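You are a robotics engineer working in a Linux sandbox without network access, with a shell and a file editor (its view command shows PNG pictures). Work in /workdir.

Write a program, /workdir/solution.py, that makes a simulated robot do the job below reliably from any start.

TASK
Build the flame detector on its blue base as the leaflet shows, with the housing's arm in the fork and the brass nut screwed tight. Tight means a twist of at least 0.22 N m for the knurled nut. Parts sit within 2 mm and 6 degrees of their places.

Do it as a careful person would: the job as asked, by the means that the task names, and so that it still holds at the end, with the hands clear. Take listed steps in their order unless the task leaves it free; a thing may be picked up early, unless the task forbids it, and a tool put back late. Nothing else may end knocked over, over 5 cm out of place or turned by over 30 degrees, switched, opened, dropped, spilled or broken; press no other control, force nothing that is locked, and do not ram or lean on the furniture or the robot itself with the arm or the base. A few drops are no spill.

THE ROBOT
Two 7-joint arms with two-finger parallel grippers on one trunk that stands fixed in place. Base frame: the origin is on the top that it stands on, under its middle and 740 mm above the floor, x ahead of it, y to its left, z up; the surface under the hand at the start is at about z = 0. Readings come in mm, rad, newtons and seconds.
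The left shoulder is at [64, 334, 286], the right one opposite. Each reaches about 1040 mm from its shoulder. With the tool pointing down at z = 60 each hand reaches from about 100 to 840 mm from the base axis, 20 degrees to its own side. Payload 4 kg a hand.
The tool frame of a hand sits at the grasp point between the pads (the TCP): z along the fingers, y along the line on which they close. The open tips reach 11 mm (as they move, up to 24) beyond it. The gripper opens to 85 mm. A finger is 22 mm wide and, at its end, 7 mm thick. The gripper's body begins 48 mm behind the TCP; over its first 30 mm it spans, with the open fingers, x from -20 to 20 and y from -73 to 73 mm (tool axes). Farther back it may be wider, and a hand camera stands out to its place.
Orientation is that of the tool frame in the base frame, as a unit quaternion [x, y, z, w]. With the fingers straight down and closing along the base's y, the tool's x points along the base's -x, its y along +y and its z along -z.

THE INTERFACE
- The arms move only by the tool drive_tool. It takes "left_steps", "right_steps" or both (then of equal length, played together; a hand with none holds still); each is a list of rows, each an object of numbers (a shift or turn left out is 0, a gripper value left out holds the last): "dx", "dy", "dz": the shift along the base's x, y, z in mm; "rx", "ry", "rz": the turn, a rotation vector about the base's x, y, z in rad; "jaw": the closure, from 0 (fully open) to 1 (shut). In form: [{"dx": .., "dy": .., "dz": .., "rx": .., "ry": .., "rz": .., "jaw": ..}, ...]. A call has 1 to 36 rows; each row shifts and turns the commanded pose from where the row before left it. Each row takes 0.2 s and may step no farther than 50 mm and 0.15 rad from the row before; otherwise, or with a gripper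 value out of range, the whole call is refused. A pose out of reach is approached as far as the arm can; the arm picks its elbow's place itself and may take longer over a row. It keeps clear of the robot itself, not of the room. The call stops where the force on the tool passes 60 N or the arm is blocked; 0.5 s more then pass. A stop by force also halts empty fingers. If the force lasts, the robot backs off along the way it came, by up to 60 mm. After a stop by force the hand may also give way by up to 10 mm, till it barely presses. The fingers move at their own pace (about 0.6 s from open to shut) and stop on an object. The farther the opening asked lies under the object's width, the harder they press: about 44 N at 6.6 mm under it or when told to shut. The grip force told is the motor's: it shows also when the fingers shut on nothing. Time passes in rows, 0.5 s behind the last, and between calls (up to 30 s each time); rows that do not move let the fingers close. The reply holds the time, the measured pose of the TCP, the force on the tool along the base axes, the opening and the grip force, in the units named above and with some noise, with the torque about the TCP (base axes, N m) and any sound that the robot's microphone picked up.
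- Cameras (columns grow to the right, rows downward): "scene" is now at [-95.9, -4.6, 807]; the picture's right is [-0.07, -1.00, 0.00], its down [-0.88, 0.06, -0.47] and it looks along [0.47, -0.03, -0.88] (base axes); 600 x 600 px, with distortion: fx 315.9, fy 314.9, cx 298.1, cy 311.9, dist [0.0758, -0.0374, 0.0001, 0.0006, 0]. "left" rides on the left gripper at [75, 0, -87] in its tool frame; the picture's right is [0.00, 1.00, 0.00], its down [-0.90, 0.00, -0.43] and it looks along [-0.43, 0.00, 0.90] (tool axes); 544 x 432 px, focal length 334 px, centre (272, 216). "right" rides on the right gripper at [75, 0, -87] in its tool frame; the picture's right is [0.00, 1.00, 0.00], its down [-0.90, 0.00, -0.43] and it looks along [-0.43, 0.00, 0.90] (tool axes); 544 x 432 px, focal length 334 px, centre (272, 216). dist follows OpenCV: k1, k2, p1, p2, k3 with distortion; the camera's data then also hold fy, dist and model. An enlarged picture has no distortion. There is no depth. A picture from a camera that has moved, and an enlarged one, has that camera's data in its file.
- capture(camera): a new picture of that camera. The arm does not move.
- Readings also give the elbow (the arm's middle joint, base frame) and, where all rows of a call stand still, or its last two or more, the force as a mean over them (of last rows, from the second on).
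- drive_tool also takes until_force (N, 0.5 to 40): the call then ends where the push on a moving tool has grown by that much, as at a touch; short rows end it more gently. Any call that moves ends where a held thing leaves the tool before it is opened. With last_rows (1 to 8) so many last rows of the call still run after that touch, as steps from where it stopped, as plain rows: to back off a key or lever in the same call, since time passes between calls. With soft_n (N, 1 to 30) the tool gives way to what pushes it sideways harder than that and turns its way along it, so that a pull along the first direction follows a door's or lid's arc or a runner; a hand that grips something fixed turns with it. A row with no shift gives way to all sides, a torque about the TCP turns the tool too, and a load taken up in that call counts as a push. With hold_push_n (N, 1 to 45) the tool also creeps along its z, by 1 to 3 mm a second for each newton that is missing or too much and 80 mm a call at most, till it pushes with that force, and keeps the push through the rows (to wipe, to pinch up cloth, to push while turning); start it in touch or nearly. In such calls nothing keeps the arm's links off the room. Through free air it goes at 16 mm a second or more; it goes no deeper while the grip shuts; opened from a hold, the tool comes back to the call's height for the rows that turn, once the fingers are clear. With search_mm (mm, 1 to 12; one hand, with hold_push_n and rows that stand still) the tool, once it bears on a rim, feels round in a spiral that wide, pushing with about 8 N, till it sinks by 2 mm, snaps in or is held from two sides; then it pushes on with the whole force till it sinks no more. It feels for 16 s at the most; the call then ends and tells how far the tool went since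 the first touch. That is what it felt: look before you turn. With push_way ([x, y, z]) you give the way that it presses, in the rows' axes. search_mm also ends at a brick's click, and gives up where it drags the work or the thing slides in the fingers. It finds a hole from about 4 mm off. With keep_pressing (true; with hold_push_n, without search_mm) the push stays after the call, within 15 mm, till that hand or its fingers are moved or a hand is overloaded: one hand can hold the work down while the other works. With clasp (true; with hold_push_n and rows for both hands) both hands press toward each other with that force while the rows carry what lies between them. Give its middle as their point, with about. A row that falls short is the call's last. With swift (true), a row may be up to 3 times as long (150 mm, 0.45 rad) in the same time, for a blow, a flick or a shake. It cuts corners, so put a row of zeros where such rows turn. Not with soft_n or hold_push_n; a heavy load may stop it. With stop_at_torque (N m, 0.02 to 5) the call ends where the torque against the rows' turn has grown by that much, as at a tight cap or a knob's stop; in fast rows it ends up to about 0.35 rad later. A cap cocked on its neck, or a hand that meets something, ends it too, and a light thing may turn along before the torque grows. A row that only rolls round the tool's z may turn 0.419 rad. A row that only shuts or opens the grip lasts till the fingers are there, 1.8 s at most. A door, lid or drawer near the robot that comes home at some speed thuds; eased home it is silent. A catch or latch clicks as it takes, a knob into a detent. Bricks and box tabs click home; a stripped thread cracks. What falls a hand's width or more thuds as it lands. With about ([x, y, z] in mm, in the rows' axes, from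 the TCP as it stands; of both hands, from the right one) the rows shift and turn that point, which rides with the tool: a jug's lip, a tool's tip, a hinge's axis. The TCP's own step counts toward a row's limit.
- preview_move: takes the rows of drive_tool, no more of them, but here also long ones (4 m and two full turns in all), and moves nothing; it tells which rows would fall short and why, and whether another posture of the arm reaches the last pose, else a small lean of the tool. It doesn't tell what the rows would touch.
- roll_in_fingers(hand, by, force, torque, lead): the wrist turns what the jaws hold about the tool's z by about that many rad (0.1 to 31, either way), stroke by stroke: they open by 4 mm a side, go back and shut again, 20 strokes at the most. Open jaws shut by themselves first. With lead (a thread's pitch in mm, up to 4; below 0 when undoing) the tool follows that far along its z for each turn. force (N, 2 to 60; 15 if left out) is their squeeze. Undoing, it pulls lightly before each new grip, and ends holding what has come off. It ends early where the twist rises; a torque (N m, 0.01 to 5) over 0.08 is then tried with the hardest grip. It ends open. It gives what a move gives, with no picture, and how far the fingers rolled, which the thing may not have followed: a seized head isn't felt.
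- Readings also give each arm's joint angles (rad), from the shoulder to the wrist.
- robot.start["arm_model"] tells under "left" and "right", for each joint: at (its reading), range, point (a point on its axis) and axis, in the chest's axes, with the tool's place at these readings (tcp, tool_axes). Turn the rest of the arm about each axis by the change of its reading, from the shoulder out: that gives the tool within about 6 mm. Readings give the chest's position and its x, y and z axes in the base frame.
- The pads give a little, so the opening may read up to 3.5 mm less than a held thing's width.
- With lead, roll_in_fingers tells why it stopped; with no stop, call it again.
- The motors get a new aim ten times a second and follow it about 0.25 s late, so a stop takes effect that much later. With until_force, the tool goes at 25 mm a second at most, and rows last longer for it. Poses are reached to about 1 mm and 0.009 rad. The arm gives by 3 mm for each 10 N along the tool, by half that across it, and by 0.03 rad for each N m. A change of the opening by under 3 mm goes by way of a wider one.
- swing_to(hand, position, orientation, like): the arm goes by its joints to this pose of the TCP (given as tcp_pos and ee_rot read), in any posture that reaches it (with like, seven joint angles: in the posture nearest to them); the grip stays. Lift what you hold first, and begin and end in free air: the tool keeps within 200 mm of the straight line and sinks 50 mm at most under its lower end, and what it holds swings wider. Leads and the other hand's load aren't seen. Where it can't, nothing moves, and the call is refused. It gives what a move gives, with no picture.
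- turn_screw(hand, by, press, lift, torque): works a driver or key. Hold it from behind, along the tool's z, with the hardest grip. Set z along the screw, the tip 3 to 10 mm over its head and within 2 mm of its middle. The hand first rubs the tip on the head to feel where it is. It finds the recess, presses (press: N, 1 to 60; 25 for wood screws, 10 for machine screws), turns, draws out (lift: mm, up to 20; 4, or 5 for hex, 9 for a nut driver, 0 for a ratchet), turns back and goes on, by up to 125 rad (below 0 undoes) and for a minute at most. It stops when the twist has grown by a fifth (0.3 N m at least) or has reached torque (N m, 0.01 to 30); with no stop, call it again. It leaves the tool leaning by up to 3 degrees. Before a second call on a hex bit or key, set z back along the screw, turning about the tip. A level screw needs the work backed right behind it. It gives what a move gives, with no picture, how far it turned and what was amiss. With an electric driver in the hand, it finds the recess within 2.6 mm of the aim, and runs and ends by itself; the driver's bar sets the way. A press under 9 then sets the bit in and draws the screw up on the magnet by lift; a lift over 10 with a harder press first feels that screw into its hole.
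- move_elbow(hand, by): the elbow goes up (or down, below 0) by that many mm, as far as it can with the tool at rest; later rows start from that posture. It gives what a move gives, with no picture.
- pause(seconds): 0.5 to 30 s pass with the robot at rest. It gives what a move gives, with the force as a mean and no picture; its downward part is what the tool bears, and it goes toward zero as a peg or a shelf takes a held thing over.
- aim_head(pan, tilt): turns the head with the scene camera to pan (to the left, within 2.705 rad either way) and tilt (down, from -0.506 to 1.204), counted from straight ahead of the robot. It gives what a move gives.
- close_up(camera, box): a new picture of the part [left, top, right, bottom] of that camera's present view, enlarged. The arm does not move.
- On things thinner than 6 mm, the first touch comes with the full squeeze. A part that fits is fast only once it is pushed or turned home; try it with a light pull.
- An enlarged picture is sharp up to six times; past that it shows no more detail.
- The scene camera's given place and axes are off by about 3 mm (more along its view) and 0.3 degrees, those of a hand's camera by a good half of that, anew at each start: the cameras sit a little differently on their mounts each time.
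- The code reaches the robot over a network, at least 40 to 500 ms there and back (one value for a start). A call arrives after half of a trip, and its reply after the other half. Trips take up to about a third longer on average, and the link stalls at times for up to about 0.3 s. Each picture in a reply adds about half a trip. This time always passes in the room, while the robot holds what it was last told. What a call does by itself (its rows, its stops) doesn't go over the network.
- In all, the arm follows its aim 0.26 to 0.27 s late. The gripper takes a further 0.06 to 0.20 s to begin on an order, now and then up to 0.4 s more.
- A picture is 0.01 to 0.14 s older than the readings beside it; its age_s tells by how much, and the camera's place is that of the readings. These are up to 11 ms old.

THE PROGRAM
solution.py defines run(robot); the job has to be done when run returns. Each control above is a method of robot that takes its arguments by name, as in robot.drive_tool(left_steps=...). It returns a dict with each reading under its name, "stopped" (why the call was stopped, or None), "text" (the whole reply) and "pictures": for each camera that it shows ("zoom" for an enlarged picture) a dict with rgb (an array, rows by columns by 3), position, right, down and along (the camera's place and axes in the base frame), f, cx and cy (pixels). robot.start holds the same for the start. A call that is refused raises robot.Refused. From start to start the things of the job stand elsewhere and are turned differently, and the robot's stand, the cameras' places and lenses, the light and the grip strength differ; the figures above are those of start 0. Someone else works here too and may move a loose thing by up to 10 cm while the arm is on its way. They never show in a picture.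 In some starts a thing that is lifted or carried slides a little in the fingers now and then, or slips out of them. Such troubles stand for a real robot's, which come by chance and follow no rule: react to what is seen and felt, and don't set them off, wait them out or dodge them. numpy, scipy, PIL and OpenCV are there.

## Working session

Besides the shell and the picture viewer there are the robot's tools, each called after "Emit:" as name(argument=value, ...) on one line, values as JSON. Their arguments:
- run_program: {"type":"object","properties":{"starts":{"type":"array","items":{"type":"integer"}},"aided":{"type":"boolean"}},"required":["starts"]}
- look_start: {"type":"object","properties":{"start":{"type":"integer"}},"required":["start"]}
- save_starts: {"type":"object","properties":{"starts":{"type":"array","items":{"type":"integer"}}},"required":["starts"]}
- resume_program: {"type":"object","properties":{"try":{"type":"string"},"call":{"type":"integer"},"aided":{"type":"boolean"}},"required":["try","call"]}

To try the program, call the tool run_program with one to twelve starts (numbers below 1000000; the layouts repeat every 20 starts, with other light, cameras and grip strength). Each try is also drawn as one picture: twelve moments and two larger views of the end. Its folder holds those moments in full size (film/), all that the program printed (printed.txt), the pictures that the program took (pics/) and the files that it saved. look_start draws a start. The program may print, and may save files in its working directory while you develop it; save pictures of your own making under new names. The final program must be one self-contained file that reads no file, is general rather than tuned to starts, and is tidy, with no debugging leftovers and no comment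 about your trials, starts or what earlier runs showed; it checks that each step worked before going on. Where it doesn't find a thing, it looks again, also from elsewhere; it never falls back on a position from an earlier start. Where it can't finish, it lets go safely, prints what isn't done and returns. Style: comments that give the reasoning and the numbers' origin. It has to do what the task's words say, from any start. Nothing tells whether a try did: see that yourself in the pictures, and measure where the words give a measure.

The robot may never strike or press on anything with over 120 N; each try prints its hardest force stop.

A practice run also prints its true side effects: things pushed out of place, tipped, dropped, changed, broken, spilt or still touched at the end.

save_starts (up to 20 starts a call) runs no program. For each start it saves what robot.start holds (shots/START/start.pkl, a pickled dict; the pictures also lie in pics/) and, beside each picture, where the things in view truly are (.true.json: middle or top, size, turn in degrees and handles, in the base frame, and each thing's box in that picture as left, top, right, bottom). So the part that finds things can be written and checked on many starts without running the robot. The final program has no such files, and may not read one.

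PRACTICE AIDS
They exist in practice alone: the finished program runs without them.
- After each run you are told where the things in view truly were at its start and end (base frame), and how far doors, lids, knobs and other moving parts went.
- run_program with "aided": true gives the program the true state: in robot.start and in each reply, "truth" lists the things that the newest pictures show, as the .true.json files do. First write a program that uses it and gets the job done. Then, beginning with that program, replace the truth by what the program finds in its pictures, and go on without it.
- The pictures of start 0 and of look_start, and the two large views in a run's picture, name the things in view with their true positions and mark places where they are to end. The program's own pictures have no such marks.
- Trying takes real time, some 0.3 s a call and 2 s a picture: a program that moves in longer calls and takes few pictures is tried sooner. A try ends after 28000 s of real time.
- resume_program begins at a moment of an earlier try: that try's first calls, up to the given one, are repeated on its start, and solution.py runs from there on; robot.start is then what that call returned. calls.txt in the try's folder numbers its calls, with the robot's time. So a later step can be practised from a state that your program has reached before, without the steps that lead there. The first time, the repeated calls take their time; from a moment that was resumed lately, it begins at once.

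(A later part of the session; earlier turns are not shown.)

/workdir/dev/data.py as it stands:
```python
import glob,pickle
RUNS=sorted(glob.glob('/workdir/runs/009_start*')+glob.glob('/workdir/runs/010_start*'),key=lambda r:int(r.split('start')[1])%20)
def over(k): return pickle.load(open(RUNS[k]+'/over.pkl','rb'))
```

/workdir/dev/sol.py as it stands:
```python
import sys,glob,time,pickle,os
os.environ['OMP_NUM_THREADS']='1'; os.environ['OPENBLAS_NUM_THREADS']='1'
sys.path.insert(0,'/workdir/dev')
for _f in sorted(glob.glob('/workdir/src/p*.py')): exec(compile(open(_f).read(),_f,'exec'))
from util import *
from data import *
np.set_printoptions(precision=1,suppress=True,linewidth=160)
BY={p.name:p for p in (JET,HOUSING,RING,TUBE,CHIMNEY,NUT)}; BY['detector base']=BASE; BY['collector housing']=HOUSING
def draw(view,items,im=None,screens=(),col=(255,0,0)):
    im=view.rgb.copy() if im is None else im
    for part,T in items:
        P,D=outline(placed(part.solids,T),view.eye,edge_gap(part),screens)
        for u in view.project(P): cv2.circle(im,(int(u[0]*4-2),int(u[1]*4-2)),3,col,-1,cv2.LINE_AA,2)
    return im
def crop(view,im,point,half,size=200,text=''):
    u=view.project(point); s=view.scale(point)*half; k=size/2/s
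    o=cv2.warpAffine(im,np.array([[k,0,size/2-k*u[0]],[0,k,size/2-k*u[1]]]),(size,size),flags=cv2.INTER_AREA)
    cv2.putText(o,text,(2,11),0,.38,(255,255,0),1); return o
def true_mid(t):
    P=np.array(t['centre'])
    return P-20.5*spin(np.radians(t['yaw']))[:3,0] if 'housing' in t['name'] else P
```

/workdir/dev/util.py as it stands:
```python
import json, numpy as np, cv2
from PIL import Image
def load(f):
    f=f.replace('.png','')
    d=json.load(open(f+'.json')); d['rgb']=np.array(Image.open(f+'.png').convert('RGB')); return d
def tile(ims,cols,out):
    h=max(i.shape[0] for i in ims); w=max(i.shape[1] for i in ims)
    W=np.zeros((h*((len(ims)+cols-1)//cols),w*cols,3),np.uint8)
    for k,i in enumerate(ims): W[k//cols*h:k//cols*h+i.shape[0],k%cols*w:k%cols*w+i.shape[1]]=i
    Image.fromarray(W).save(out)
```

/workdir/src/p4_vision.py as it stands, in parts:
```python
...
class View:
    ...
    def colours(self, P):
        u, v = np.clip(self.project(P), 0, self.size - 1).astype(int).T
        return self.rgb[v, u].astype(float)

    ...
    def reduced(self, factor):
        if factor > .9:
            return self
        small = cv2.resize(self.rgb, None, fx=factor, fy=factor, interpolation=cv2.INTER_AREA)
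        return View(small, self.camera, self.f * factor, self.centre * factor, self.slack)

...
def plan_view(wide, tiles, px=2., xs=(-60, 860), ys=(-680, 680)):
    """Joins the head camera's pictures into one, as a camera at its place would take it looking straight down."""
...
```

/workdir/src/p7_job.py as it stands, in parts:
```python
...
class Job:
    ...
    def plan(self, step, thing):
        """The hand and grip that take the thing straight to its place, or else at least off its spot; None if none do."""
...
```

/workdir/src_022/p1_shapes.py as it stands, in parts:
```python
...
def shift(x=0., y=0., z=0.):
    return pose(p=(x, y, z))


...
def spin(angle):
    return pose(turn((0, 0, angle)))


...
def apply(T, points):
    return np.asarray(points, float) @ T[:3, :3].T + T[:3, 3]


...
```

View /workdir/m.png

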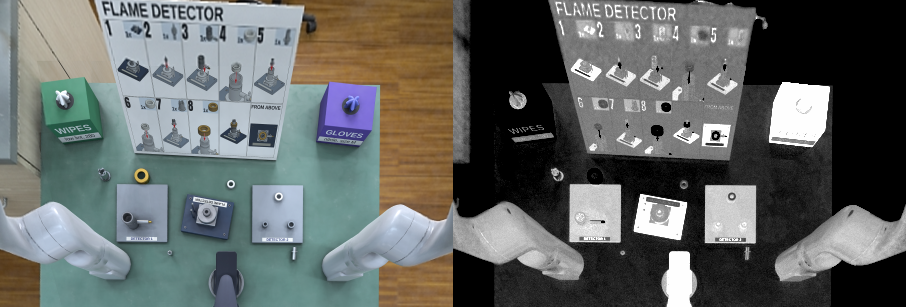

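```bash
cd /workdir; ls; wc -l src/*.py; cat mk.sh; cat src/p5_survey.py
```

```text
all_truth.txt
dev
ev.sh
lg.sh
m.png
m2.png
m_scene.png
mk.sh
o1.txt
o2.txt
pics
runs
shots
solution.py
src
src_018
src_022
start0
  198 src/p1_shapes.py
  128 src/p2_models.py
  193 src/p3_hand.py
  421 src/p4_vision.py
  139 src/p5_survey.py
  207 src/p6_plan.py
  592 src/p7_job.py
 1878 total
#!/bin/sh
# mk.sh [tail files]: builds solution.py from src/ (and development tails)
cd /workdir; cat src/p*.py "$@" > solution.py; python3 -c "import ast;ast.parse(open('solution.py').read())"


# ---------------------------------------------------------------- the survey of the table

TABLE = (-20, 620, -520, 520)  # the stretch in x and y that is searched for parts


def head_pictures(robot):
    """The head camera's view of the table, and twelve parts of it enlarged about six times."""
    robot.aim_head(pan=0, tilt=1.15)
    wide = robot.capture(camera='scene')['pictures']['scene']
    lens = np.array([[wide['f'], 0, wide['cx']], [0, wide.get('fy', wide['f']), wide['cy']], [0, 0, 1]])
    tiles = []
    for x, y in itertools.product((90, 290, 490), (-375, -125, 125, 375)):
        corners = apply(inv(camera_pose(wide)), [(x + a, y + b, 0) for a in (-105, 105) for b in (-130, 130)])
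        pixels = cv2.projectPoints(corners, np.zeros(3), np.zeros(3), lens,
                                   np.array(wide.get('dist', np.zeros(5)), float))[0][:, 0]
        box = np.clip(np.r_[pixels.min(0), pixels.max(0)], 0, np.tile(wide['rgb'].shape[1::-1], 2))
        tiles.append(robot.close_up(camera='scene', box=box.tolist())['pictures']['zoom'])
    return wide, tiles


def palest(view, points, poses):
    return max(poses, key=lambda T: view.colours(apply(T, points)).min(1).mean())


def spot_large(part, views, guesses, tries, allowed=lambda T: True):
    """The best match of a large thing that stands on the table, near one of the guesses (as for View.search)."""
    coarse, fine = views
    matches, tried = [Match(part, np.eye(4))], []
    for _, T in coarse.search(guesses, 52, stride=1):
        if allowed(T) and all(np.linalg.norm(T[:2, 3] - S[:2, 3]) > 20 or abs(T[:3, 0] @ S[:3, 0]) < .98 for S in tried):
            tried.append(T)
            if part is LEAFLET:  # its panels look alike, but only the right place is pale all over
                T = palest(coarse, part.skin, [T @ shift(82 * k) for k in range(-4, 5)])
            if part is BASE:  # its plate looks alike both ways round, but for the white label
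                T = palest(coarse, LABEL.skin(5), [T, T @ spin(np.pi)])
            matches.append(fit(part, T, [fine], (8, 8, .1, 1e-4, 1e-4, .1), start=2.5))
        if len(tried) == tries:
            break
    return max(matches, key=lambda m: m.score)


def peaks(image, apart, least):
    """The pixels that are highest within apart of themselves, the highest first."""
    v, u = np.nonzero((image == cv2.dilate(image, np.ones((2 * apart + 1,) * 2))) & (image > least))
    return (np.c_[u, v] + .5)[np.argsort(-image[v, u])]


def spot_base(views):
    """The base: its edges are looked for round the bluest patches. Its plate is up to a fifth more blue than green."""
    coarse = views[0]
    red, green, blue = np.moveaxis(coarse.rgb.astype(np.float32) + 1, 2, 0)
    blueness = np.clip(blue / np.maximum(red, green) - .95, 0, .2) * (red < 1.25 * green)  # the purple carton is redder
    best = Match(BASE, np.eye(4))
    for pixel in peaks(cv2.GaussianBlur(blueness, (0, 0), 14), 15, 0)[:6]:
        guesses = []
        for yaw in around(72):
            T = shift(*coarse.cast(pixel, PLATE_TOP)[:2]) @ spin(yaw)
            guesses.append((T, BASE.middle, *outline(placed(BASE.solids, np.eye(4)), apply(inv(T), coarse.eye), 6)))
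        best = max(best, spot_large(BASE, views, guesses, 4), key=lambda m: m.score)
        if best.share > FAINT:
            break
    return best


def spot_fixtures(plan):
    """The base, and the leaflet, boxes and boards; these last face the robot, give or take 25 degrees."""
    views = plan.reduced(1 / 6), plan.reduced(.5)
    middle = np.array([(x, y, 10) for x in np.linspace(-60, 60, 7) for y in np.linspace(-45, 45, 6)])

    def anywhere(part):
        P, D = outline(placed(part.coarse, np.eye(4)), np.array([0, -100, 2e3]), 6)
        return [(shift(x, y) @ spin(yaw), P.mean(0), P, D) for x in range(100, 701, 100) for y in range(-500, 501, 100)
                for yaw in np.radians(np.arange(-115, -64, 5))]

    def on_free_mat(T):  # and not green like the mat, or behind the leaflet
        red, green, blue = np.median(views[0].colours(apply(T, middle)), 0)
        return (green < .56 * (red + blue) and apply(inv(found[0].pose), T[:3, 3])[1] < -30 and
                all(np.linalg.norm(T[:2, 3] - m.pose[:2, 3]) > 110 for m in [base, *found[1:]]))

    base = spot_base(views)
    found = [spot_large(part, views, anywhere(part), 3) for part in (LEAFLET, *BOXES)]
    for _ in range(2):
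        found.append(spot_large(BOARD, views, anywhere(BOARD), 4, on_free_mat))
    max(found[-2:], key=lambda b: rate(SOCKETS, b.pose, plan.cropped(b.middle, 130), blur=.8).score).part = SOCKET_BOARD
    return base, [m for m in found if m.share > .22]


def floor_at(point, fixtures):
    """The height of what lies under the point."""
    for thing in fixtures:
        if thing.part in (BOARD, SOCKET_BOARD, BASE):
            low, high = thing.part.solids[thing.part is BASE].box
            if (np.abs(apply(inv(thing.pose), point)[:2]) < high[:2]).all():
                return thing.pose[2, 3] + high[2]
    return 0.


def spot_blobs(plan, fixtures):
    """Places with edges that run all ways and that the fixtures do not explain, the clearest first."""
    view = plan.reduced(.5)
    strength, direction = view.crests
    x0, x1, y0, y1 = TABLE
    free = cv2.fillPoly(np.zeros(strength.shape, np.uint8),
                        [view.project([(x0, y0, 0), (x1, y0, 0), (x1, y1, 0), (x0, y1, 0)]).astype(np.int32)], 1)
    solids = placed(TRUNK, np.eye(4)) + [s for thing in fixtures for s in placed(thing.part.solids, thing.pose)]
    for solid, T in solids:
        hull = cv2.convexHull(view.project(apply(T, solid.skin(25))).astype(np.int32))
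        cv2.polylines(free, [hull], True, 0, 4)
        if not 7 < np.ptp(solid.box[:, 2]) < 13 or isinstance(solid, Round):  # only plates may carry parts
            cv2.fillConvexPoly(free, hull, 0)
    for pixel in view.project(outline(solids, view.eye, 2)[0]).astype(int):
        cv2.circle(free, pixel.tolist(), 2, 0, -1)
    ways = [cv2.GaussianBlur(strength * free * np.maximum(np.cos(2 * (direction - np.float32(way))), 0), (0, 0), 7)
            for way in around(8)[:4]]
    return [view.cast(pixel, 12) for pixel in peaks(np.min(ways, 0) + .3 * np.sort(ways, 0)[1], 10, .006)[:24]]


def spot_parts(plan, fixtures, parts):
    """Clear and doubtful matches of these parts, the best first. Where two overlap, the worse is doubtful."""
    matches, screens = [], placed(TRUNK, np.eye(4))
    for point in spot_blobs(plan, fixtures):
        view, floor = plan.cropped(point, 95), floor_at(point, fixtures)
        for axes in STANDING, ANYHOW:
            if not any(m.share > .58 and covers(m, plan, [point]) for m in matches):
                matches += [recognise(part, view, view, point, 12 + part.reach / 3, floor, axes, screens, 3)
                            for part in parts]
    clear, doubtful = [], []
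    for match in sorted((m for m in matches if m.score > 10), key=lambda m: -m.score * m.share):
        skin = apply(match.pose, match.part.plain.skin[::7])
        (doubtful if match.share < .45 or any(covers(other, plan, skin) for other in clear) else clear).append(match)
    return clear, doubtful


def covers(match, view, points):
    """Whether the match's outline in the view holds a good share of the points."""
    hull = cv2.convexHull(view.project(apply(match.pose, match.part.skin)).astype(np.float32))
    return np.mean([cv2.pointPolygonTest(hull, p.tolist(), True) > -4 for p in view.project(points)]) > .45
```

```bash
cd /workdir; cat dev/t_survey.py; cat dev/t_base3.py; cat dev/ed.py
```

```text
exec(open('/workdir/dev/sol.py').read())
from multiprocessing import Pool
cv2.setNumThreads(1)
def job(k):
    o=over(k); t0=time.time(); plan=plan_view(o['wide'],o['tiles']); t1=time.time()
    base,others=spot_fixtures(plan); t2=time.time(); fx=[base]+others
    blobs=spot_blobs(plan,fx); ms,db=spot_parts(plan,fx,(JET,HOUSING,RING,TUBE,CHIMNEY,NUT)); t3=time.time()
    tb=[t for t in o['things'] if t['name']=='detector base'][0]
    s='%2d t %.0f leaflet %.2f blobs %d'%(k,t3-t0,fx[1].share,len(blobs))
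    used=set(); good=[]
    for t in o['things']:
        part=BY.get(t['name'])
        if part is None or part is BASE: continue
        P=true_mid(t)+np.r_[base.pose[:2,3]-tb['centre'][:2],0]; c=[m for m in ms if m.part is part and np.linalg.norm((m.middle-P)[:2])<10]
        if not c: s+=' | MISS %s at %s blob %.0f'%(part.name,P,min(np.linalg.norm((b-P)[:2]) for b in blobs))+str([(round(m.share,2),int(m.score)) for m in db if m.part is part and np.linalg.norm((m.middle-P)[:2])<10])
        else:
            used.add(id(c[0])); good.append((part.name,c[0].share,c[0].score))
            if abs(np.degrees(tilt(c[0].pose))-t['tilt'])>12: s+=' | tilt %s %d/%d'%(part.name,np.degrees(tilt(c[0].pose)),t['tilt'])
    f=[m for m in ms if id(m) not in used and m.score>30]
    if f: s+=' | false '+', '.join('%s %.2f %d (%d %d)'%(m.part.name.split()[-1],m.share,m.score,*m.middle[:2]) for m in f[:2])
    im=draw(plan,[(m.part,m.pose) for m in fx],col=(255,255,0)); im=draw(plan,[(m.part,m.pose) for m in ms],im)
    for b in blobs: cv2.circle(im,plan.project(b).astype(int).tolist(),40,(0,255,255),2)
    Image.fromarray(cv2.resize(im,None,fx=.5,fy=.5,interpolation=cv2.INTER_AREA)).save('/tmp/s%d.png'%k)
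    return s,good
ks=[int(a) for a in sys.argv[1:]] or range(20)
R=Pool(2).map(job,ks,1)
for s,_ in R: print(s)
G=sum((g for _,g in R),[])
for n in sorted({g[0] for g in G}): print(n,'share',np.percentile([r[1] for r in G if r[0]==n],[0,10,50,100])*100,'score',np.percentile([r[2] for r in G if r[0]==n],[0,10,50,100]))
from t_base2 import *
runs=[r.split('/')[-1] for r in sorted(glob.glob('/workdir/runs/*')) if r.split('/')[-1][:3] in ('019','022','023','024','021','018','017')][int(sys.argv[1])::2]
for run in runs:
    S=surveys(run); out=[]
    for s in {0:S[0],len(S)-1:S[-1]}.values():
        plan=plan_of(s); t=time.time(); b=spot_base((plan.reduced(1/6),plan.reduced(.5)))
        out.append('%.2f %.0f,%.0f h%.0f %.1fs'%(b.share,*b.pose[:2,3],np.degrees(heading(b.pose[:3,0])),time.time()-t))
    h=re.findall(r'    fix.*h(-?\d+)',open('/workdir/runs/%s/log.txt'%run).read())
    print(run[-7:],out,h[:1],flush=True)
def sub(f,a,b):
    f='/workdir/src/'+[x for x in __import__('os').listdir('/workdir/src') if x.startswith(f)][0] if len(f)==2 else f
    s=open(f).read(); assert s.count(a)==1,(f,a,s.count(a)); open(f,'w').write(s.replace(a,b))
```

```bash
cd /workdir; cat dev/t_base2.py; cat dev/sol.py; cat src/p4_vision.py
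```

```text
from zoom import *
def pic(f):
    p=json.load(open(f[:-3]+'json')); p['rgb']=np.array(Image.open(f).convert('RGB')); return p
def surveys(run):
    fs=sorted(glob.glob('/workdir/runs/%s/pics/*.png'%run),key=lambda f:int(f.split('/')[-1].split('_')[0]))
    return [(f,fs[i+1:i+13]) for i,f in enumerate(fs) if f.endswith('scene.png') and '000_' not in f]
def plan_of(s): return plan_view(pic(s[0]),[pic(f) for f in s[1]])
if __name__=='__main__':
    S=surveys('024_start83'); ims=[]
    for s in S[0],S[-1]:
        plan=plan_of(s); B=at(337,-68,0,-100)
        plate=np.array([(x, y, 10) for x in np.linspace(-60, 60, 7) for y in np.linspace(-45, 45, 6)])
        v=plan.reduced(1/6); print(np.median(v.colours(apply(B,plate)),0))
        m=fit(BASE,B,[plan.reduced(.5)],(8,8,.1,1e-4,1e-4,.1),start=2.5); print(m.share,m.score)
        b,o=spot_fixtures(plan); print(b.share,b.pose[:3,3],[(x.part.name,round(x.share,2)) for x in o])
        ims.append(crop(plan,plan.rgb,B[:3,3],120,400))
    for v in (121,123,125,126): ims.append(np.array(Image.open('/workdir/runs/024_start89/v%03d.jpg'%v).resize((500,400))))
    Image.fromarray(np.vstack([np.hstack([ims[0],ims[2],ims[3]]),np.hstack([ims[1],ims[4],ims[5]])])).save('/workdir/m.png')
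import sys,glob,time,pickle,os
os.environ['OMP_NUM_THREADS']='1'; os.environ['OPENBLAS_NUM_THREADS']='1'
sys.path.insert(0,'/workdir/dev')
for _f in sorted(glob.glob('/workdir/src/p*.py')): exec(compile(open(_f).read(),_f,'exec'))
from util import *
from data import *
np.set_printoptions(precision=1,suppress=True,linewidth=160)
BY={p.name:p for p in (JET,HOUSING,RING,TUBE,CHIMNEY,NUT)}; BY['detector base']=BASE; BY['collector housing']=HOUSING
def draw(view,items,im=None,screens=(),col=(255,0,0)):
    im=view.rgb.copy() if im is None else im
    for part,T in items:
        P,D=outline(placed(part.solids,T),view.eye,edge_gap(part),screens)
        for u in view.project(P): cv2.circle(im,(int(u[0]*4-2),int(u[1]*4-2)),3,col,-1,cv2.LINE_AA,2)
    return im
def crop(view,im,point,half,size=200,text=''):
    u=view.project(point); s=view.scale(point)*half; k=size/2/s
    o=cv2.warpAffine(im,np.array([[k,0,size/2-k*u[0]],[0,k,size/2-k*u[1]]]),(size,size),flags=cv2.INTER_AREA)
    cv2.putText(o,text,(2,11),0,.38,(255,255,0),1); return o
def true_mid(t):
    P=np.array(t['centre'])
    return P-20.5*spin(np.radians(t['yaw']))[:3,0] if 'housing' in t['name'] else P


# ---------------------------------------------------------------- pictures

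class View:
    """A picture with its pinhole camera; slack (mm) is how far the camera may be from where it is thought."""

    def __init__(self, rgb, camera, f, centre, slack):
        self.rgb, self.camera, self.f, self.centre, self.slack = rgb, camera, f, np.asarray(centre, float), slack
        self.size = np.array(rgb.shape[1::-1])

    @property
    def eye(self):
        return self.camera[:3, 3]

    def project(self, P):
        q = apply(inv(self.camera), P)
        return self.centre + self.f * q[..., :2] / q[..., 2:]

    def cast(self, pixel, z):
        """The point at height z that the pixel shows."""
        way = self.camera[:3, :3] @ np.r_[(pixel - self.centre) / self.f, 1]
        return self.eye + way * (z - self.eye[2]) / way[2]

    def scale(self, point):
        """Pixels per mm at the point."""
        return self.f / apply(inv(self.camera), point)[2]

    def shows(self, pixels):
        return ((pixels > 3) & (pixels < self.size - 3)).all(-1)

    def colours(self, P):
        u, v = np.clip(self.project(P), 0, self.size - 1).astype(int).T
        return self.rgb[v, u].astype(float)

    def brass(self, P):
        """The share of the points that look like brass, which is half as red again as it is blue."""
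        red, _, blue = self.colours(P).T
        return np.mean(red > 1.5 * blue + 5)

    def reduced(self, factor):
        if factor > .9:
            return self
        small = cv2.resize(self.rgb, None, fx=factor, fy=factor, interpolation=cv2.INTER_AREA)
        return View(small, self.camera, self.f * factor, self.centre * factor, self.slack)

    def cropped(self, point, half):
        """The square that reaches half (mm) to each side of the point."""
        low, high = (np.clip(self.project(point) + k * half * self.scale(point), 0, self.size).astype(int) for k in (-1, 1))
        return View(self.rgb[low[1]:high[1], low[0]:high[0]], self.camera, self.f, self.centre - low, self.slack)

    def trace(self, P, D):
        """Pixels of the edge points P, and the normals there of edges that run along D."""
        pixels = self.project(P)
        return pixels, unit(self.project(P + .05 * D) - pixels)[:, ::-1] * (1, -1)

    @cached_property
    def gradient(self):
        """Gradients of the log picture (alike in bright and dim light), and the size that grain gives them."""
        level = cv2.GaussianBlur(np.log(self.rgb.astype(np.float32) + 25), (0, 0), 1.)
        gx, gy = (cv2.Sobel(level, cv2.CV_32F, a, 1 - a, ksize=3) / 8 for a in (1, 0))
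        return gx, gy, max(.006, 2.5 * float(np.median(np.sqrt((gx[::3, ::3] ** 2 + gy[::3, ::3] ** 2).mean(2)))))

    def crossings(self, pixels, normals, reach):
        """The four clearest edges that cross each normal within reach: offsets and strengths (0 to 1)."""
        gx, gy, grain = self.gradient
        steps = np.arange(-np.ceil(reach) - 1, np.ceil(reach) + 2)
        tangents = normals[:, ::-1] * (-1, 1)
        probes = [(pixels[:, None] + normals[:, None] * steps[:, None] + tangents[:, None] * slide - .5).astype(np.float32)
                  for slide in (-1.5, 0, 1.5)]
        X, Y = (sum(cv2.remap(g, at, None, cv2.INTER_LINEAR) for at in probes) / 3 for g in (gx, gy))
        across, along = (np.sqrt(((X * v[:, :1, None] + Y * v[:, 1:, None]) ** 2).mean(2)) for v in (normals, tangents))
        a, b, c = across[:, :-2], across[:, 1:-1], across[:, 2:]
        clean = np.maximum(b - 1.5 * along[:, 1:-1], 0)  # an edge that runs another way does not count
        strength = np.where((b > a) & (b >= c), clean ** 2 / (clean ** 2 + grain ** 2), 0)
        offset = steps[1:-1] + np.clip(.5 * (a - c) / np.minimum(a - 2 * b + c, -1e-9), -.5, .5)
        best = np.argsort(-strength, 1)[:, :4]
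        return np.take_along_axis(offset, best, 1), np.take_along_axis(strength, best, 1)

    @cached_property
    def crests(self):
        """Thin edges: their strength (0 to 1) and the direction across them, for each pixel."""
        gx, gy, grain = self.gradient
        xx, yy, xy = (gx * gx).mean(2), (gy * gy).mean(2), (gx * gy).mean(2)
        power, direction = xx + yy, .5 * np.arctan2(2 * xy, xx - yy)
        v, u = np.indices(power.shape, np.float32)
        ahead, behind = (cv2.remap(power, u + k * np.cos(direction), v + k * np.sin(direction), cv2.INTER_LINEAR)
                         for k in (1, -1))
        return ((power >= ahead) & (power > behind)) * power ** 2 / (power ** 2 + (1.6 * grain) ** 4), direction

    @cached_property
    def field(self):
        """For 8 directions: how much nearer each pixel is to such an edge than the pixels round it."""
        strength, direction = self.crests
        maps = []
        for way in around(16)[:8]:
            near = cv2.dilate(strength * np.maximum(np.cos(2 * (direction - np.float32(way))), 0) ** 2, np.ones((3, 3)))
            near = cv2.GaussianBlur(near, (0, 0), 1.)
            maps.append(near - .7 * cv2.blur(near, (15, 15)))
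        return np.array(maps, np.float32)

    def search(self, guesses, radius, stride=2, level=True):
        """Slides each (pose, middle, edge points, directions) by up to radius mm: (score, pose), best first.

        They keep their height, or if not level their distance from the camera.
        """
        found, windows, r = [], None, 0
        for T, middle, P, D in guesses:
            centre = apply(T, middle)
            if windows is None:
                r = int(radius * self.scale(centre) / stride + 1) * stride
                windows = self.windows(r)[..., ::stride, ::stride]
            pixels, normals = self.trace(apply(T, P), D @ T[:3, :3].T)
            way = np.round(np.arctan2(normals[:, 1], normals[:, 0]) * 8 / np.pi).astype(int) % 8
            u, v = np.clip(pixels + r + 1, 0, self.size + 2 * r + 1).astype(int).T
            sums = windows[way, v, u].sum(0) - .12 * len(P)  # a point with no edge near counts against
            best = np.unravel_index(sums.argmax(), sums.shape)
            by = np.array(best[::-1]) * stride - r
            moved = (self.cast(self.project(centre) + by, centre[2]) - centre if level else
                     self.camera[:3, :2] @ by / self.scale(centre))
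            found.append((float(sums[best]), shift(*moved) @ T))
        return sorted(found, key=lambda f: -f[0])

    def windows(self, r):
        kept = self.__dict__.setdefault('padded', {})
        if r not in kept:
            kept[r] = np.pad(self.field, ((0, 0), (2 * r + 1,) * 2, (2 * r + 1,) * 2))
        return sliding_window_view(kept[r], (2 * r + 1,) * 2, (1, 2))


def view_of(picture, fix=np.eye(4), slack=.3):
    return View(picture['rgb'], camera_pose(picture) @ fix, picture['f'], (picture['cx'], picture['cy']), slack)


def plan_view(wide, tiles, px=2., xs=(-60, 860), ys=(-680, 680)):
    """Joins the head camera's pictures into one, as a camera at its place would take it looking straight down."""
    eye = np.array(wide['position'], float)
    camera = pose([[0, -1, 0], [-1, 0, 0], [0, 0, -1]], eye)
    size = int((ys[1] - ys[0]) * px), int((xs[1] - xs[0]) * px)
    ground = np.array([[0, -1 / px, xs[1] - .5 / px], [-1 / px, 0, ys[1] - .5 / px], [0, 0, 1]])  # pixel to x, y
    rays = np.stack([*np.indices(size[::-1])[::-1, 2::5, 2::5], np.ones((size[1] // 5, size[0] // 5))], -1).reshape(-1, 3)
    lens = np.array([[wide['f'], 0, wide['cx'] - .5], [0, wide.get('fy', wide['f']), wide['cy'] - .5], [0, 0, 1]])
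    source = cv2.projectPoints(rays @ (inv(camera_pose(wide))[:3, [0, 1, 3]] @ ground).T, np.zeros(3), np.zeros(3), lens,
                               np.array(wide.get('dist', np.zeros(5)), float))[0].astype(np.float32)
    rgb = cv2.remap(wide['rgb'], cv2.resize(source.reshape(size[1] // 5, -1, 2), size), None, cv2.INTER_CUBIC,
                    borderMode=cv2.BORDER_REPLICATE)
    blurry = rgb.copy()
    for tile in tiles:
        lens = np.array([[tile['f'], 0, tile['cx'] - .5], [0, tile['f'], tile['cy'] - .5], [0, 0, 1]])
        warp = lens @ inv(camera_pose(tile))[:3, [0, 1, 3]] @ ground
        flags = cv2.INTER_LINEAR | cv2.WARP_INVERSE_MAP
        sharp = cv2.warpPerspective(tile['rgb'], warp, size, flags=flags)
        inside = cv2.warpPerspective(np.full(tile['rgb'].shape[:2], 255, np.uint8), warp, size, flags=flags) == 255
        gain = np.median(blurry[inside][::50] / (sharp[inside][::50] + .01), 0)  # each tile has its own exposure
        rgb[inside] = np.clip(sharp[inside] * gain, 0, 255)
    return View(rgb, camera, px * eye[2], ((ys[1] - eye[1]) * px, (xs[1] - eye[0]) * px), 3.)


# ---------------------------------------------------------------- matching models to pictures

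FREE = (4, 4, 4, .15, .15, .15)  # how far a pose may be off: mm along and rad about x, y and z
LEVEL = (4, 4, .3, 1e-3, 1e-3, .15)  # for a thing that stands on a known surface

# Shares of its edges that a rightly placed model shows: usually, at least, and at least against a busy background.
SURE, SEEN, FAINT = .66, .5, .42


class Match:
    """A part at a pose, the share of its edges that the pictures show there, and the weight of that evidence."""

    def __init__(self, part, T, share=0., score=-99.):
        self.part, self.pose, self.share, self.score = part, T, share, score
        self.views = []  # the hand camera's views of it

    @property
    def middle(self):
        return apply(self.pose, self.part.middle)


def edge_gap(part):
    return float(np.clip(part.reach / 22, .8, 3))


def thinned(points, cell):
    """Indices of one point in each cell, so that edges that lie behind each other count once."""
    return np.unique(np.floor(points / cell) @ (1, 1e4), return_index=True)[1]


def rate(part, T, view, screens=(), blur=0., fresh=False):
    """Compares the part at T with the view. Edges earn what they match beyond chance, which clutter raises.

    With fresh, edges that the screens would show without the part are left out: the housing's mouth looks like a ring.
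    """
    P, D = outline(placed(part.solids, T), view.eye, edge_gap(part), screens)
    pixels, normals = view.trace(P, D)
    scale = view.scale(apply(T, part.middle))
    kept = thinned(pixels, .8 * edge_gap(part) * scale)
    if fresh and len(kept):
        kept = kept[cKDTree(view.project(outline(screens, view.eye, .6)[0])).query(pixels[kept])[0] > 1 + .4 * scale]
    inside = kept[view.shows(pixels[kept])]
    if len(inside) < 12:
        return Match(part, T)
    sigma = .6 + (.1 + blur) * scale
    offset, strength = view.crossings(pixels[inside], normals[inside], 5 * sigma)
    hit, left, right = ((strength * np.exp(-.5 * (offset / sigma - k) ** 2)).max(1) for k in (0, -3.5, 3.5))
    due = max(len(hit), (.35 if part is BASE else .8) * len(kept))  # only the base may reach well out of the picture
    return Match(part, T, hit.sum() / due, (hit - .35 * (left + right) - .2).sum() * edge_gap(part))


def fit(part, T, views, spread=FREE, screens=(), axes=np.eye(3), start=1.2, prior=None, mount=None):
    """Moves the part from T till its edges lie on those of the views; start is how far off they may be (mm).

    The pose is held near prior (else T) by spread, taken along axes. Each point is shared softly among the
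    edges near it, ever more narrowly. If mount (a spread) is given, the views come from one camera whose
    pose on its mount is fitted too, and the views are corrected by that.
    """
    prior = T if prior is None else prior
    pivot = pose(axes, apply(prior, part.middle))
    offset = inv(pivot) @ T @ inv(prior) @ pivot
    x = np.r_[offset[:3, 3], rotvec(offset), np.zeros(6 + 2 * len(views))]
    cameras, scales = [v.camera for v in views], [v.scale(pivot[:3, 3]) for v in views]
    slack = [v.slack * s if len(views) > 1 else 1e-3 for v, s in zip(views, scales)]
    # Neighbouring points share their errors, so about ten of them count as one reading.
    stiffness = 10 / np.r_[spread, mount or [1e-6] * 6, np.repeat(slack, 2)] ** 2
    for blur in start * np.array([1, .6, .35, .2, .1, 0]):
        rows = []
        for i, (view, scale) in enumerate(zip(views, scales)):
            P, D = outline(placed(part.solids, T), view.eye, edge_gap(part), screens)
            pixels, normals = view.trace(P, D)
            pixels += x[12 + 2 * i:14 + 2 * i]
            inside = view.shows(pixels)
            if scale < 0 or not inside.any():
                continue
            P, pixels, normals = P[inside], pixels[inside], normals[inside]
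            q = apply(inv(view.camera), P)
            push = np.c_[normals, -(normals * q[:, :2]).sum(1) / q[:, 2]] * view.f / q[:, 2:]  # px per mm, camera axes
            local = push @ view.camera[:3, :3].T @ axes
            J = np.zeros((len(P), len(x)))
            J[:, :3], J[:, 3:6] = local, np.cross((P - apply(T, part.middle)) @ axes, local)
            J[:, 6:9], J[:, 9:12] = -push, -np.cross(q, push)
            J[:, 12 + 2 * i:14 + 2 * i] = normals
            sigma = .6 + (.04 + blur) * scale
            rows.append((J / sigma, *(a / b for a, b in zip(view.crossings(pixels, normals, 3 * sigma + 1), (sigma, 1)))))
        if not rows:
            break
        J, offsets, strengths = (np.vstack(a) for a in zip(*rows))
        step = np.zeros(len(x))
        for _ in range(8):
            weights = strengths * np.exp(-.5 * (offsets - (J @ step)[:, None]) ** 2)
            weights /= weights.sum(1, keepdims=True) + .15  # the rest is the chance that no edge shows
            step = np.linalg.solve(J.T @ (J * weights.sum(1, keepdims=True)) + np.diag(stiffness),
                                   J.T @ (weights * offsets).sum(1) - stiffness * x)
        x += step
        T = pivot @ nudge(x[:6]) @ inv(pivot) @ prior
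        for view, camera in zip(views, cameras) if mount else ():
            view.camera = camera @ nudge(x[6:12])
    last = views[-1]
    last.centre += x[-2:]
    match = rate(part, T, last, screens)
    last.centre -= x[-2:]
    return match


def refit(part, T, views, spread=FREE, screens=(), axes=np.eye(3), leaps=(1.5, 1.5, 1.5, .07, .07, .07)):
    """Like fit, but if the match is not sure it also starts from poses that are a leap away from T."""
    best = fit(part, T, views, spread, screens, axes, 1.)
    pivot = pose(axes, apply(T, part.middle))
    for leap in np.vstack([np.zeros(6), np.diag(leaps), -np.diag(leaps)])[np.r_[True, np.tile(leaps, 2) > 0]]:
        if best.share > SURE:
            break
        other = fit(part, pivot @ nudge(leap) @ inv(pivot) @ T, views, spread, screens, axes, .5, T)
        best = max(best, other, key=lambda m: m.score)
    return best


@lru_cache(None)
def sketch(part, degrees):
    """The coarse model's edges, seen from that far off its axis."""
    R = turn((0, np.radians(degrees), 0))
    P, D = outline(placed(part.coarse, np.eye(4)), part.middle + 400 * R[:, 2], 1.5)
    kept = thinned(P @ R[:, :2], 1.3)
    return P[kept], D[kept]


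def convincing(match):
    """Whether a match found by searching is real. One that is mostly hidden can have a high share by chance."""
    return match.share > SEEN and match.score > .25 * len(sketch(match.part, 30)[0])


def real(match, view, screens):
    """Whether the match rests on edges of its own, and not on those of the things round it."""
    return match.share > SEEN and rate(match.part, match.pose, view, screens, fresh=True).share > SEEN


def attitudes(tilts):
    """Directions about 10 degrees apart, at these tilts (degrees) from upright."""
    return [np.array([np.sin(t) * np.cos(a), np.sin(t) * np.sin(a), np.cos(t)])
            for t in np.radians(tilts) for a in around(int(36 * abs(np.sin(t))) + 1)]


STANDING = attitudes([0])
ANYHOW = attitudes([0, 12, 24, 36, 48, 77, 90, 103, 166, 180])  # upright, leaning on an edge, lying, upside down


def resting(part, axis, point, floor, eye):
    """A guess for View.search: the part with that axis, resting at height floor on the line of sight to point."""
    sight = unit(eye - point)
    x = unit(sight - (sight @ axis) * axis + 1e-9)
    R = np.c_[x, np.cross(axis, x), axis]
    P, D = sketch(part, 5 * round(np.degrees(angle(axis, sight)) / 5))
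    height = floor - ((part.plain.skin - part.middle) @ R[2]).min()
    middle = point + sight * (height - point[2]) / sight[2]
    return pose(R, middle - R @ part.middle), part.middle, P, D


def spun(part, T, view, screens=()):
    """T turned about the part's axis to where its details match best."""
    if not part.folds:
        return T
    count = int(min(72, 5 * part.reach / part.folds))
    return max((rate(part, T @ spin(a / part.folds), view, screens, .7) for a in around(count)), key=lambda m: m.score).pose


def with_arm(match, view, screens):
    """The housing's body matches at any spin, so the arm alone must give that; with no arm in sight it is no match."""
    if match.part is not HOUSING:
        return match
    screens = [*screens, *placed(HOUSING.coarse, match.pose)]
    turned = [T for a in around(180) if view.brass(apply(T := match.pose @ spin(a), ARM_TIP)) > .3]
    likely = sorted(turned, key=lambda T: -rate(ARM, T, view, screens, .7).score)[:4]
    arm = max((fit(ARM, T, [view], (1, 1, 1, .02, .02, .1), screens, T[:3, :3], .8) for T in likely),
              key=lambda m: m.score, default=Match(ARM, match.pose))
    if arm.share < FAINT or arm.score < 8:  # that takes about 12 mm of both its outlines
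        return Match(HOUSING, match.pose)
    return fit(HOUSING, match.pose @ spin(heading((inv(match.pose) @ arm.pose)[:3, 0])), [view], (.3, .3, .3, .01, .01, .01),
               screens[:-1], match.pose[:3, :3], .3)


def with_face(match, view, screens):
    """The nut's outline is alike both ways up, so one of its faces must give that; edge on it is no match."""
    if match.part is not NUT:
        return match
    if abs(unit(view.eye - match.middle) @ match.pose[:3, 2]) < .25:
        return Match(NUT, match.pose)
    return max(match, fit(NUT, match.pose @ NUT.over, [view], FREE, screens, start=.6), key=lambda m: m.score)


def recognise(part, view, small, point, radius, floor, axes=ANYHOW, screens=(), tries=3):
    """The best match of the part within radius of point; small is the view at about 2 pixels per mm."""
    if part is RING:  # alike at both ends
        axes = [a for a in axes if a[2] > -.01]
    found = small.search([resting(part, a, point, floor, view.eye) for a in axes], radius)
    picked = [next(T for _, T in found if abs(T[2, 2] - axes[0][2]) < 1e-6)]  # the first attitude is the likeliest
    for _, T in found[:40]:
        if len(picked) < tries and all(angle(T[:3, 2], other[:3, 2]) > .15 or
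                                       np.linalg.norm(apply(T, part.middle) - apply(other, part.middle)) > 3
                                       for other in picked):
            picked.append(T)
    best = Match(part, picked[0])
    for i, T in enumerate(picked):
        if (view.brass(apply(T, part.plain.skin)) > .3) != (part is NUT):  # only the nut is mostly brass
            continue
        match = fit(part.plain, T, [view], FREE, screens, start=.8)
        if part.plain is not part and match.share > .33:
            match = fit(part, spun(part, match.pose, view, screens), [view], FREE, screens, start=.6)
        if match.part is part and match.score > best.score + (2 if i else 0):
            best = match
        if best.share > SURE:
            break
    return best


def rest_level(match, views, screens):
    """If the part stands upright on the mat, a board or the plate, that fixes its height."""
    T = match.pose
    if match.part is RING and T[2, 2] < 0:
        T = match.pose = T @ RING.over
    floor = min((0, BOARD_TOP, PLATE_TOP), key=lambda z: abs(z - T[2, 3]) + 2 * (z == PLATE_TOP))
    if tilt(T) > .07 or abs(T[2, 3] - floor) > 4:
        return match
    middle = views[-1].cast(views[-1].project(match.middle), floor + match.part.middle[2])
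    upright = pose(swing(T[:3, 2], UP) @ T[:3, :3], middle - match.part.middle)
    level = fit(match.part, upright, views, LEVEL, screens, start=.5)
    return level if level.share > match.share - .07 else match


def spot_near(part, T, view, screens, radius, spread):
    """A part of the detector that stands within radius of T."""
    P, D = outline(placed(part.solids, T), view.eye, edge_gap(part), screens)
    P, D, coarse = apply(inv(T), P), D @ T[:3, :3], part is BASE
    if len(P) < 12:
        return Match(part, T)
    small = view.reduced((1 if coarse else 2.5) / view.scale(apply(T, part.middle)))
    turns = np.linspace(-.1, .1, 9) if coarse else (0,)
    found = small.search([(T @ spin(a), P.mean(0), P, D) for a in turns], radius, 1)[0][1]
    return max((fit(part, S, [view], spread, screens, start=2.5 if coarse else 1) for S in (T, found)), key=lambda m: m.score)


def spot_in_bore(rim, view, screens):
    """A ring that has fallen into the housing lies any way, but with its middle on the axis under rim."""
    guesses = [pose(swing(UP, axis), rim - depth * UP) @ shift(*-RING.middle)
               for axis in attitudes(range(0, 91, 15)) for depth in (-3, 1, 5, 9, 13)]
    likely = sorted(guesses, key=lambda T: -rate(RING, T, view, screens, .9).score)[:6]
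    return max((fit(RING, T, [view], (1.5, 1.5, 3, .15, .15, .15), screens) for T in likely), key=lambda m: m.score)


def spot_held(part, T, view, tool, fingers):
    """The part near T in the fingers. They centre it along the tool's y, but it may slide or pivot between them."""
    axes, spread = tool[:3, :3], (1.5, .6, 1, .015, .08, .08)
    best = refit(part, T, [view], spread, fingers, axes, (1.5, .8, 2, 0, .07, .07 * bool(part.folds)))
    if best.share < SURE - .06:
        pivot, guesses = pose(axes, apply(T, part.middle)), []
        for pitch, slid in itertools.product(np.radians(np.arange(-63, 64, 7)), (-6, 0, 6, 12)):
            S = pivot @ pose(turn((0, pitch, 0)), (0, 0, slid)) @ inv(pivot) @ T
            P, D = outline(placed(part.coarse, S), view.eye, 1.5, fingers)
            guesses.append((S, part.middle, apply(inv(S), P), D @ S[:3, :3]))
        for _, S in view.reduced(2 / view.scale(pivot[:3, 3])).search(guesses, 13, level=False)[:5]:
            S = spun(part, fit(part.plain, S, [view], (4, 1, 4, .04, .15, .1), fingers, axes, .8).pose, view, fingers)
            other = fit(part, S, [view], (3, 1, 3, .04, .1, .1), fingers, axes, .6)
            best = other if other.score > 1.1 * best.score + 2 else best
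    return best
```

```bash
cd /workdir/dev; cat > t_col.py <<'E'
exec(open('/workdir/dev/sol.py').read())
plate=np.array([(x, y, 14) for x in np.linspace(-62, 62, 9) for y in np.linspace(-30, 48, 6) if abs(x)>33 or abs(y)>33])
np.set_printoptions(precision=2)
ims=[]
for k in range(20):
    o=over(k); plan=plan_view(o['wide'],o['tiles']); v=plan.reduced(1/6)
    tb=[t for t in o['things'] if t['name']=='detector base'][0]
    B=shift(*tb['centre'][:2],0)@spin(np.radians(tb['yaw']))
    c=np.median(v.colours(apply(B,plate)),0)
    g=np.array([(x,y,0) for x in range(100,600,10) for y in range(-400,400,10)])
    mat=np.median(v.colours(g),0)
    r=c/mat
    print(k,c,mat,r/r[1],round(r[1],2),flush=True); ims.append(v.rgb)
np.save('/tmp/coarse.npy',np.array(ims))
Image.fromarray(np.vstack([np.hstack(ims[i:i+3]) for i in (0,3,6)])).save('/workdir/m.png')
E
python3 t_col.py
```

```text
0 [ 72.  82. 100.] [ 96. 119. 107.] [1.09 1.   1.36] 0.69
1 [ 66.  79. 104.] [113. 140. 144.] [1.04 1.   1.28] 0.56
2 [68. 81. 95.] [ 91. 116. 101.] [1.07 1.   1.35] 0.7
3 [ 77.  94. 112.] [105. 141. 124.] [1.1  1.   1.35] 0.67
4 [60. 71. 86.] [ 82. 104.  91.] [1.07 1.   1.38] 0.68
5 [60. 73. 95.] [ 85. 111. 106.] [1.07 1.   1.36] 0.66
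6 [68. 78. 90.] [ 91. 113. 101.] [1.08 1.   1.29] 0.69
7 [66. 79. 96.] [ 93. 120. 106.] [1.08 1.   1.38] 0.66
8 [52. 68. 87.] [ 77. 108. 100.] [1.07 1.   1.38] 0.63
9 [ 86.  96. 115.] [111. 138. 120.] [1.11 1.   1.38] 0.7
10 [68. 73. 82.] [ 94. 109.  91.] [1.08 1.   1.35] 0.67
11 [ 74.  88. 112.] [119.5 144.  139. ] [1.01 1.   1.32] 0.61
12 [ 82.  97. 124.] [116. 149. 139.] [1.09 1.   1.37] 0.65
13 [61. 74. 87.] [ 87. 114.  99.] [1.08 1.   1.35] 0.65
14 [ 71.  85. 108.] [ 98. 128. 118.] [1.09 1.   1.38] 0.66
15 [56. 66. 82.] [ 85. 108.  97.] [1.08 1.   1.38] 0.61
16 [ 87. 105. 130.] [130. 159. 153.] [1.01 1.   1.29] 0.66
17 [64. 73. 89.] [ 94. 115. 102.] [1.07 1.   1.37] 0.63
18 [ 80.  94. 114.] [126. 150. 139.] [1.01 1.   1.31] 0.63
19 [81. 84. 95.] [114. 127. 109.] [1.07 1.   1.32] 0.66
```

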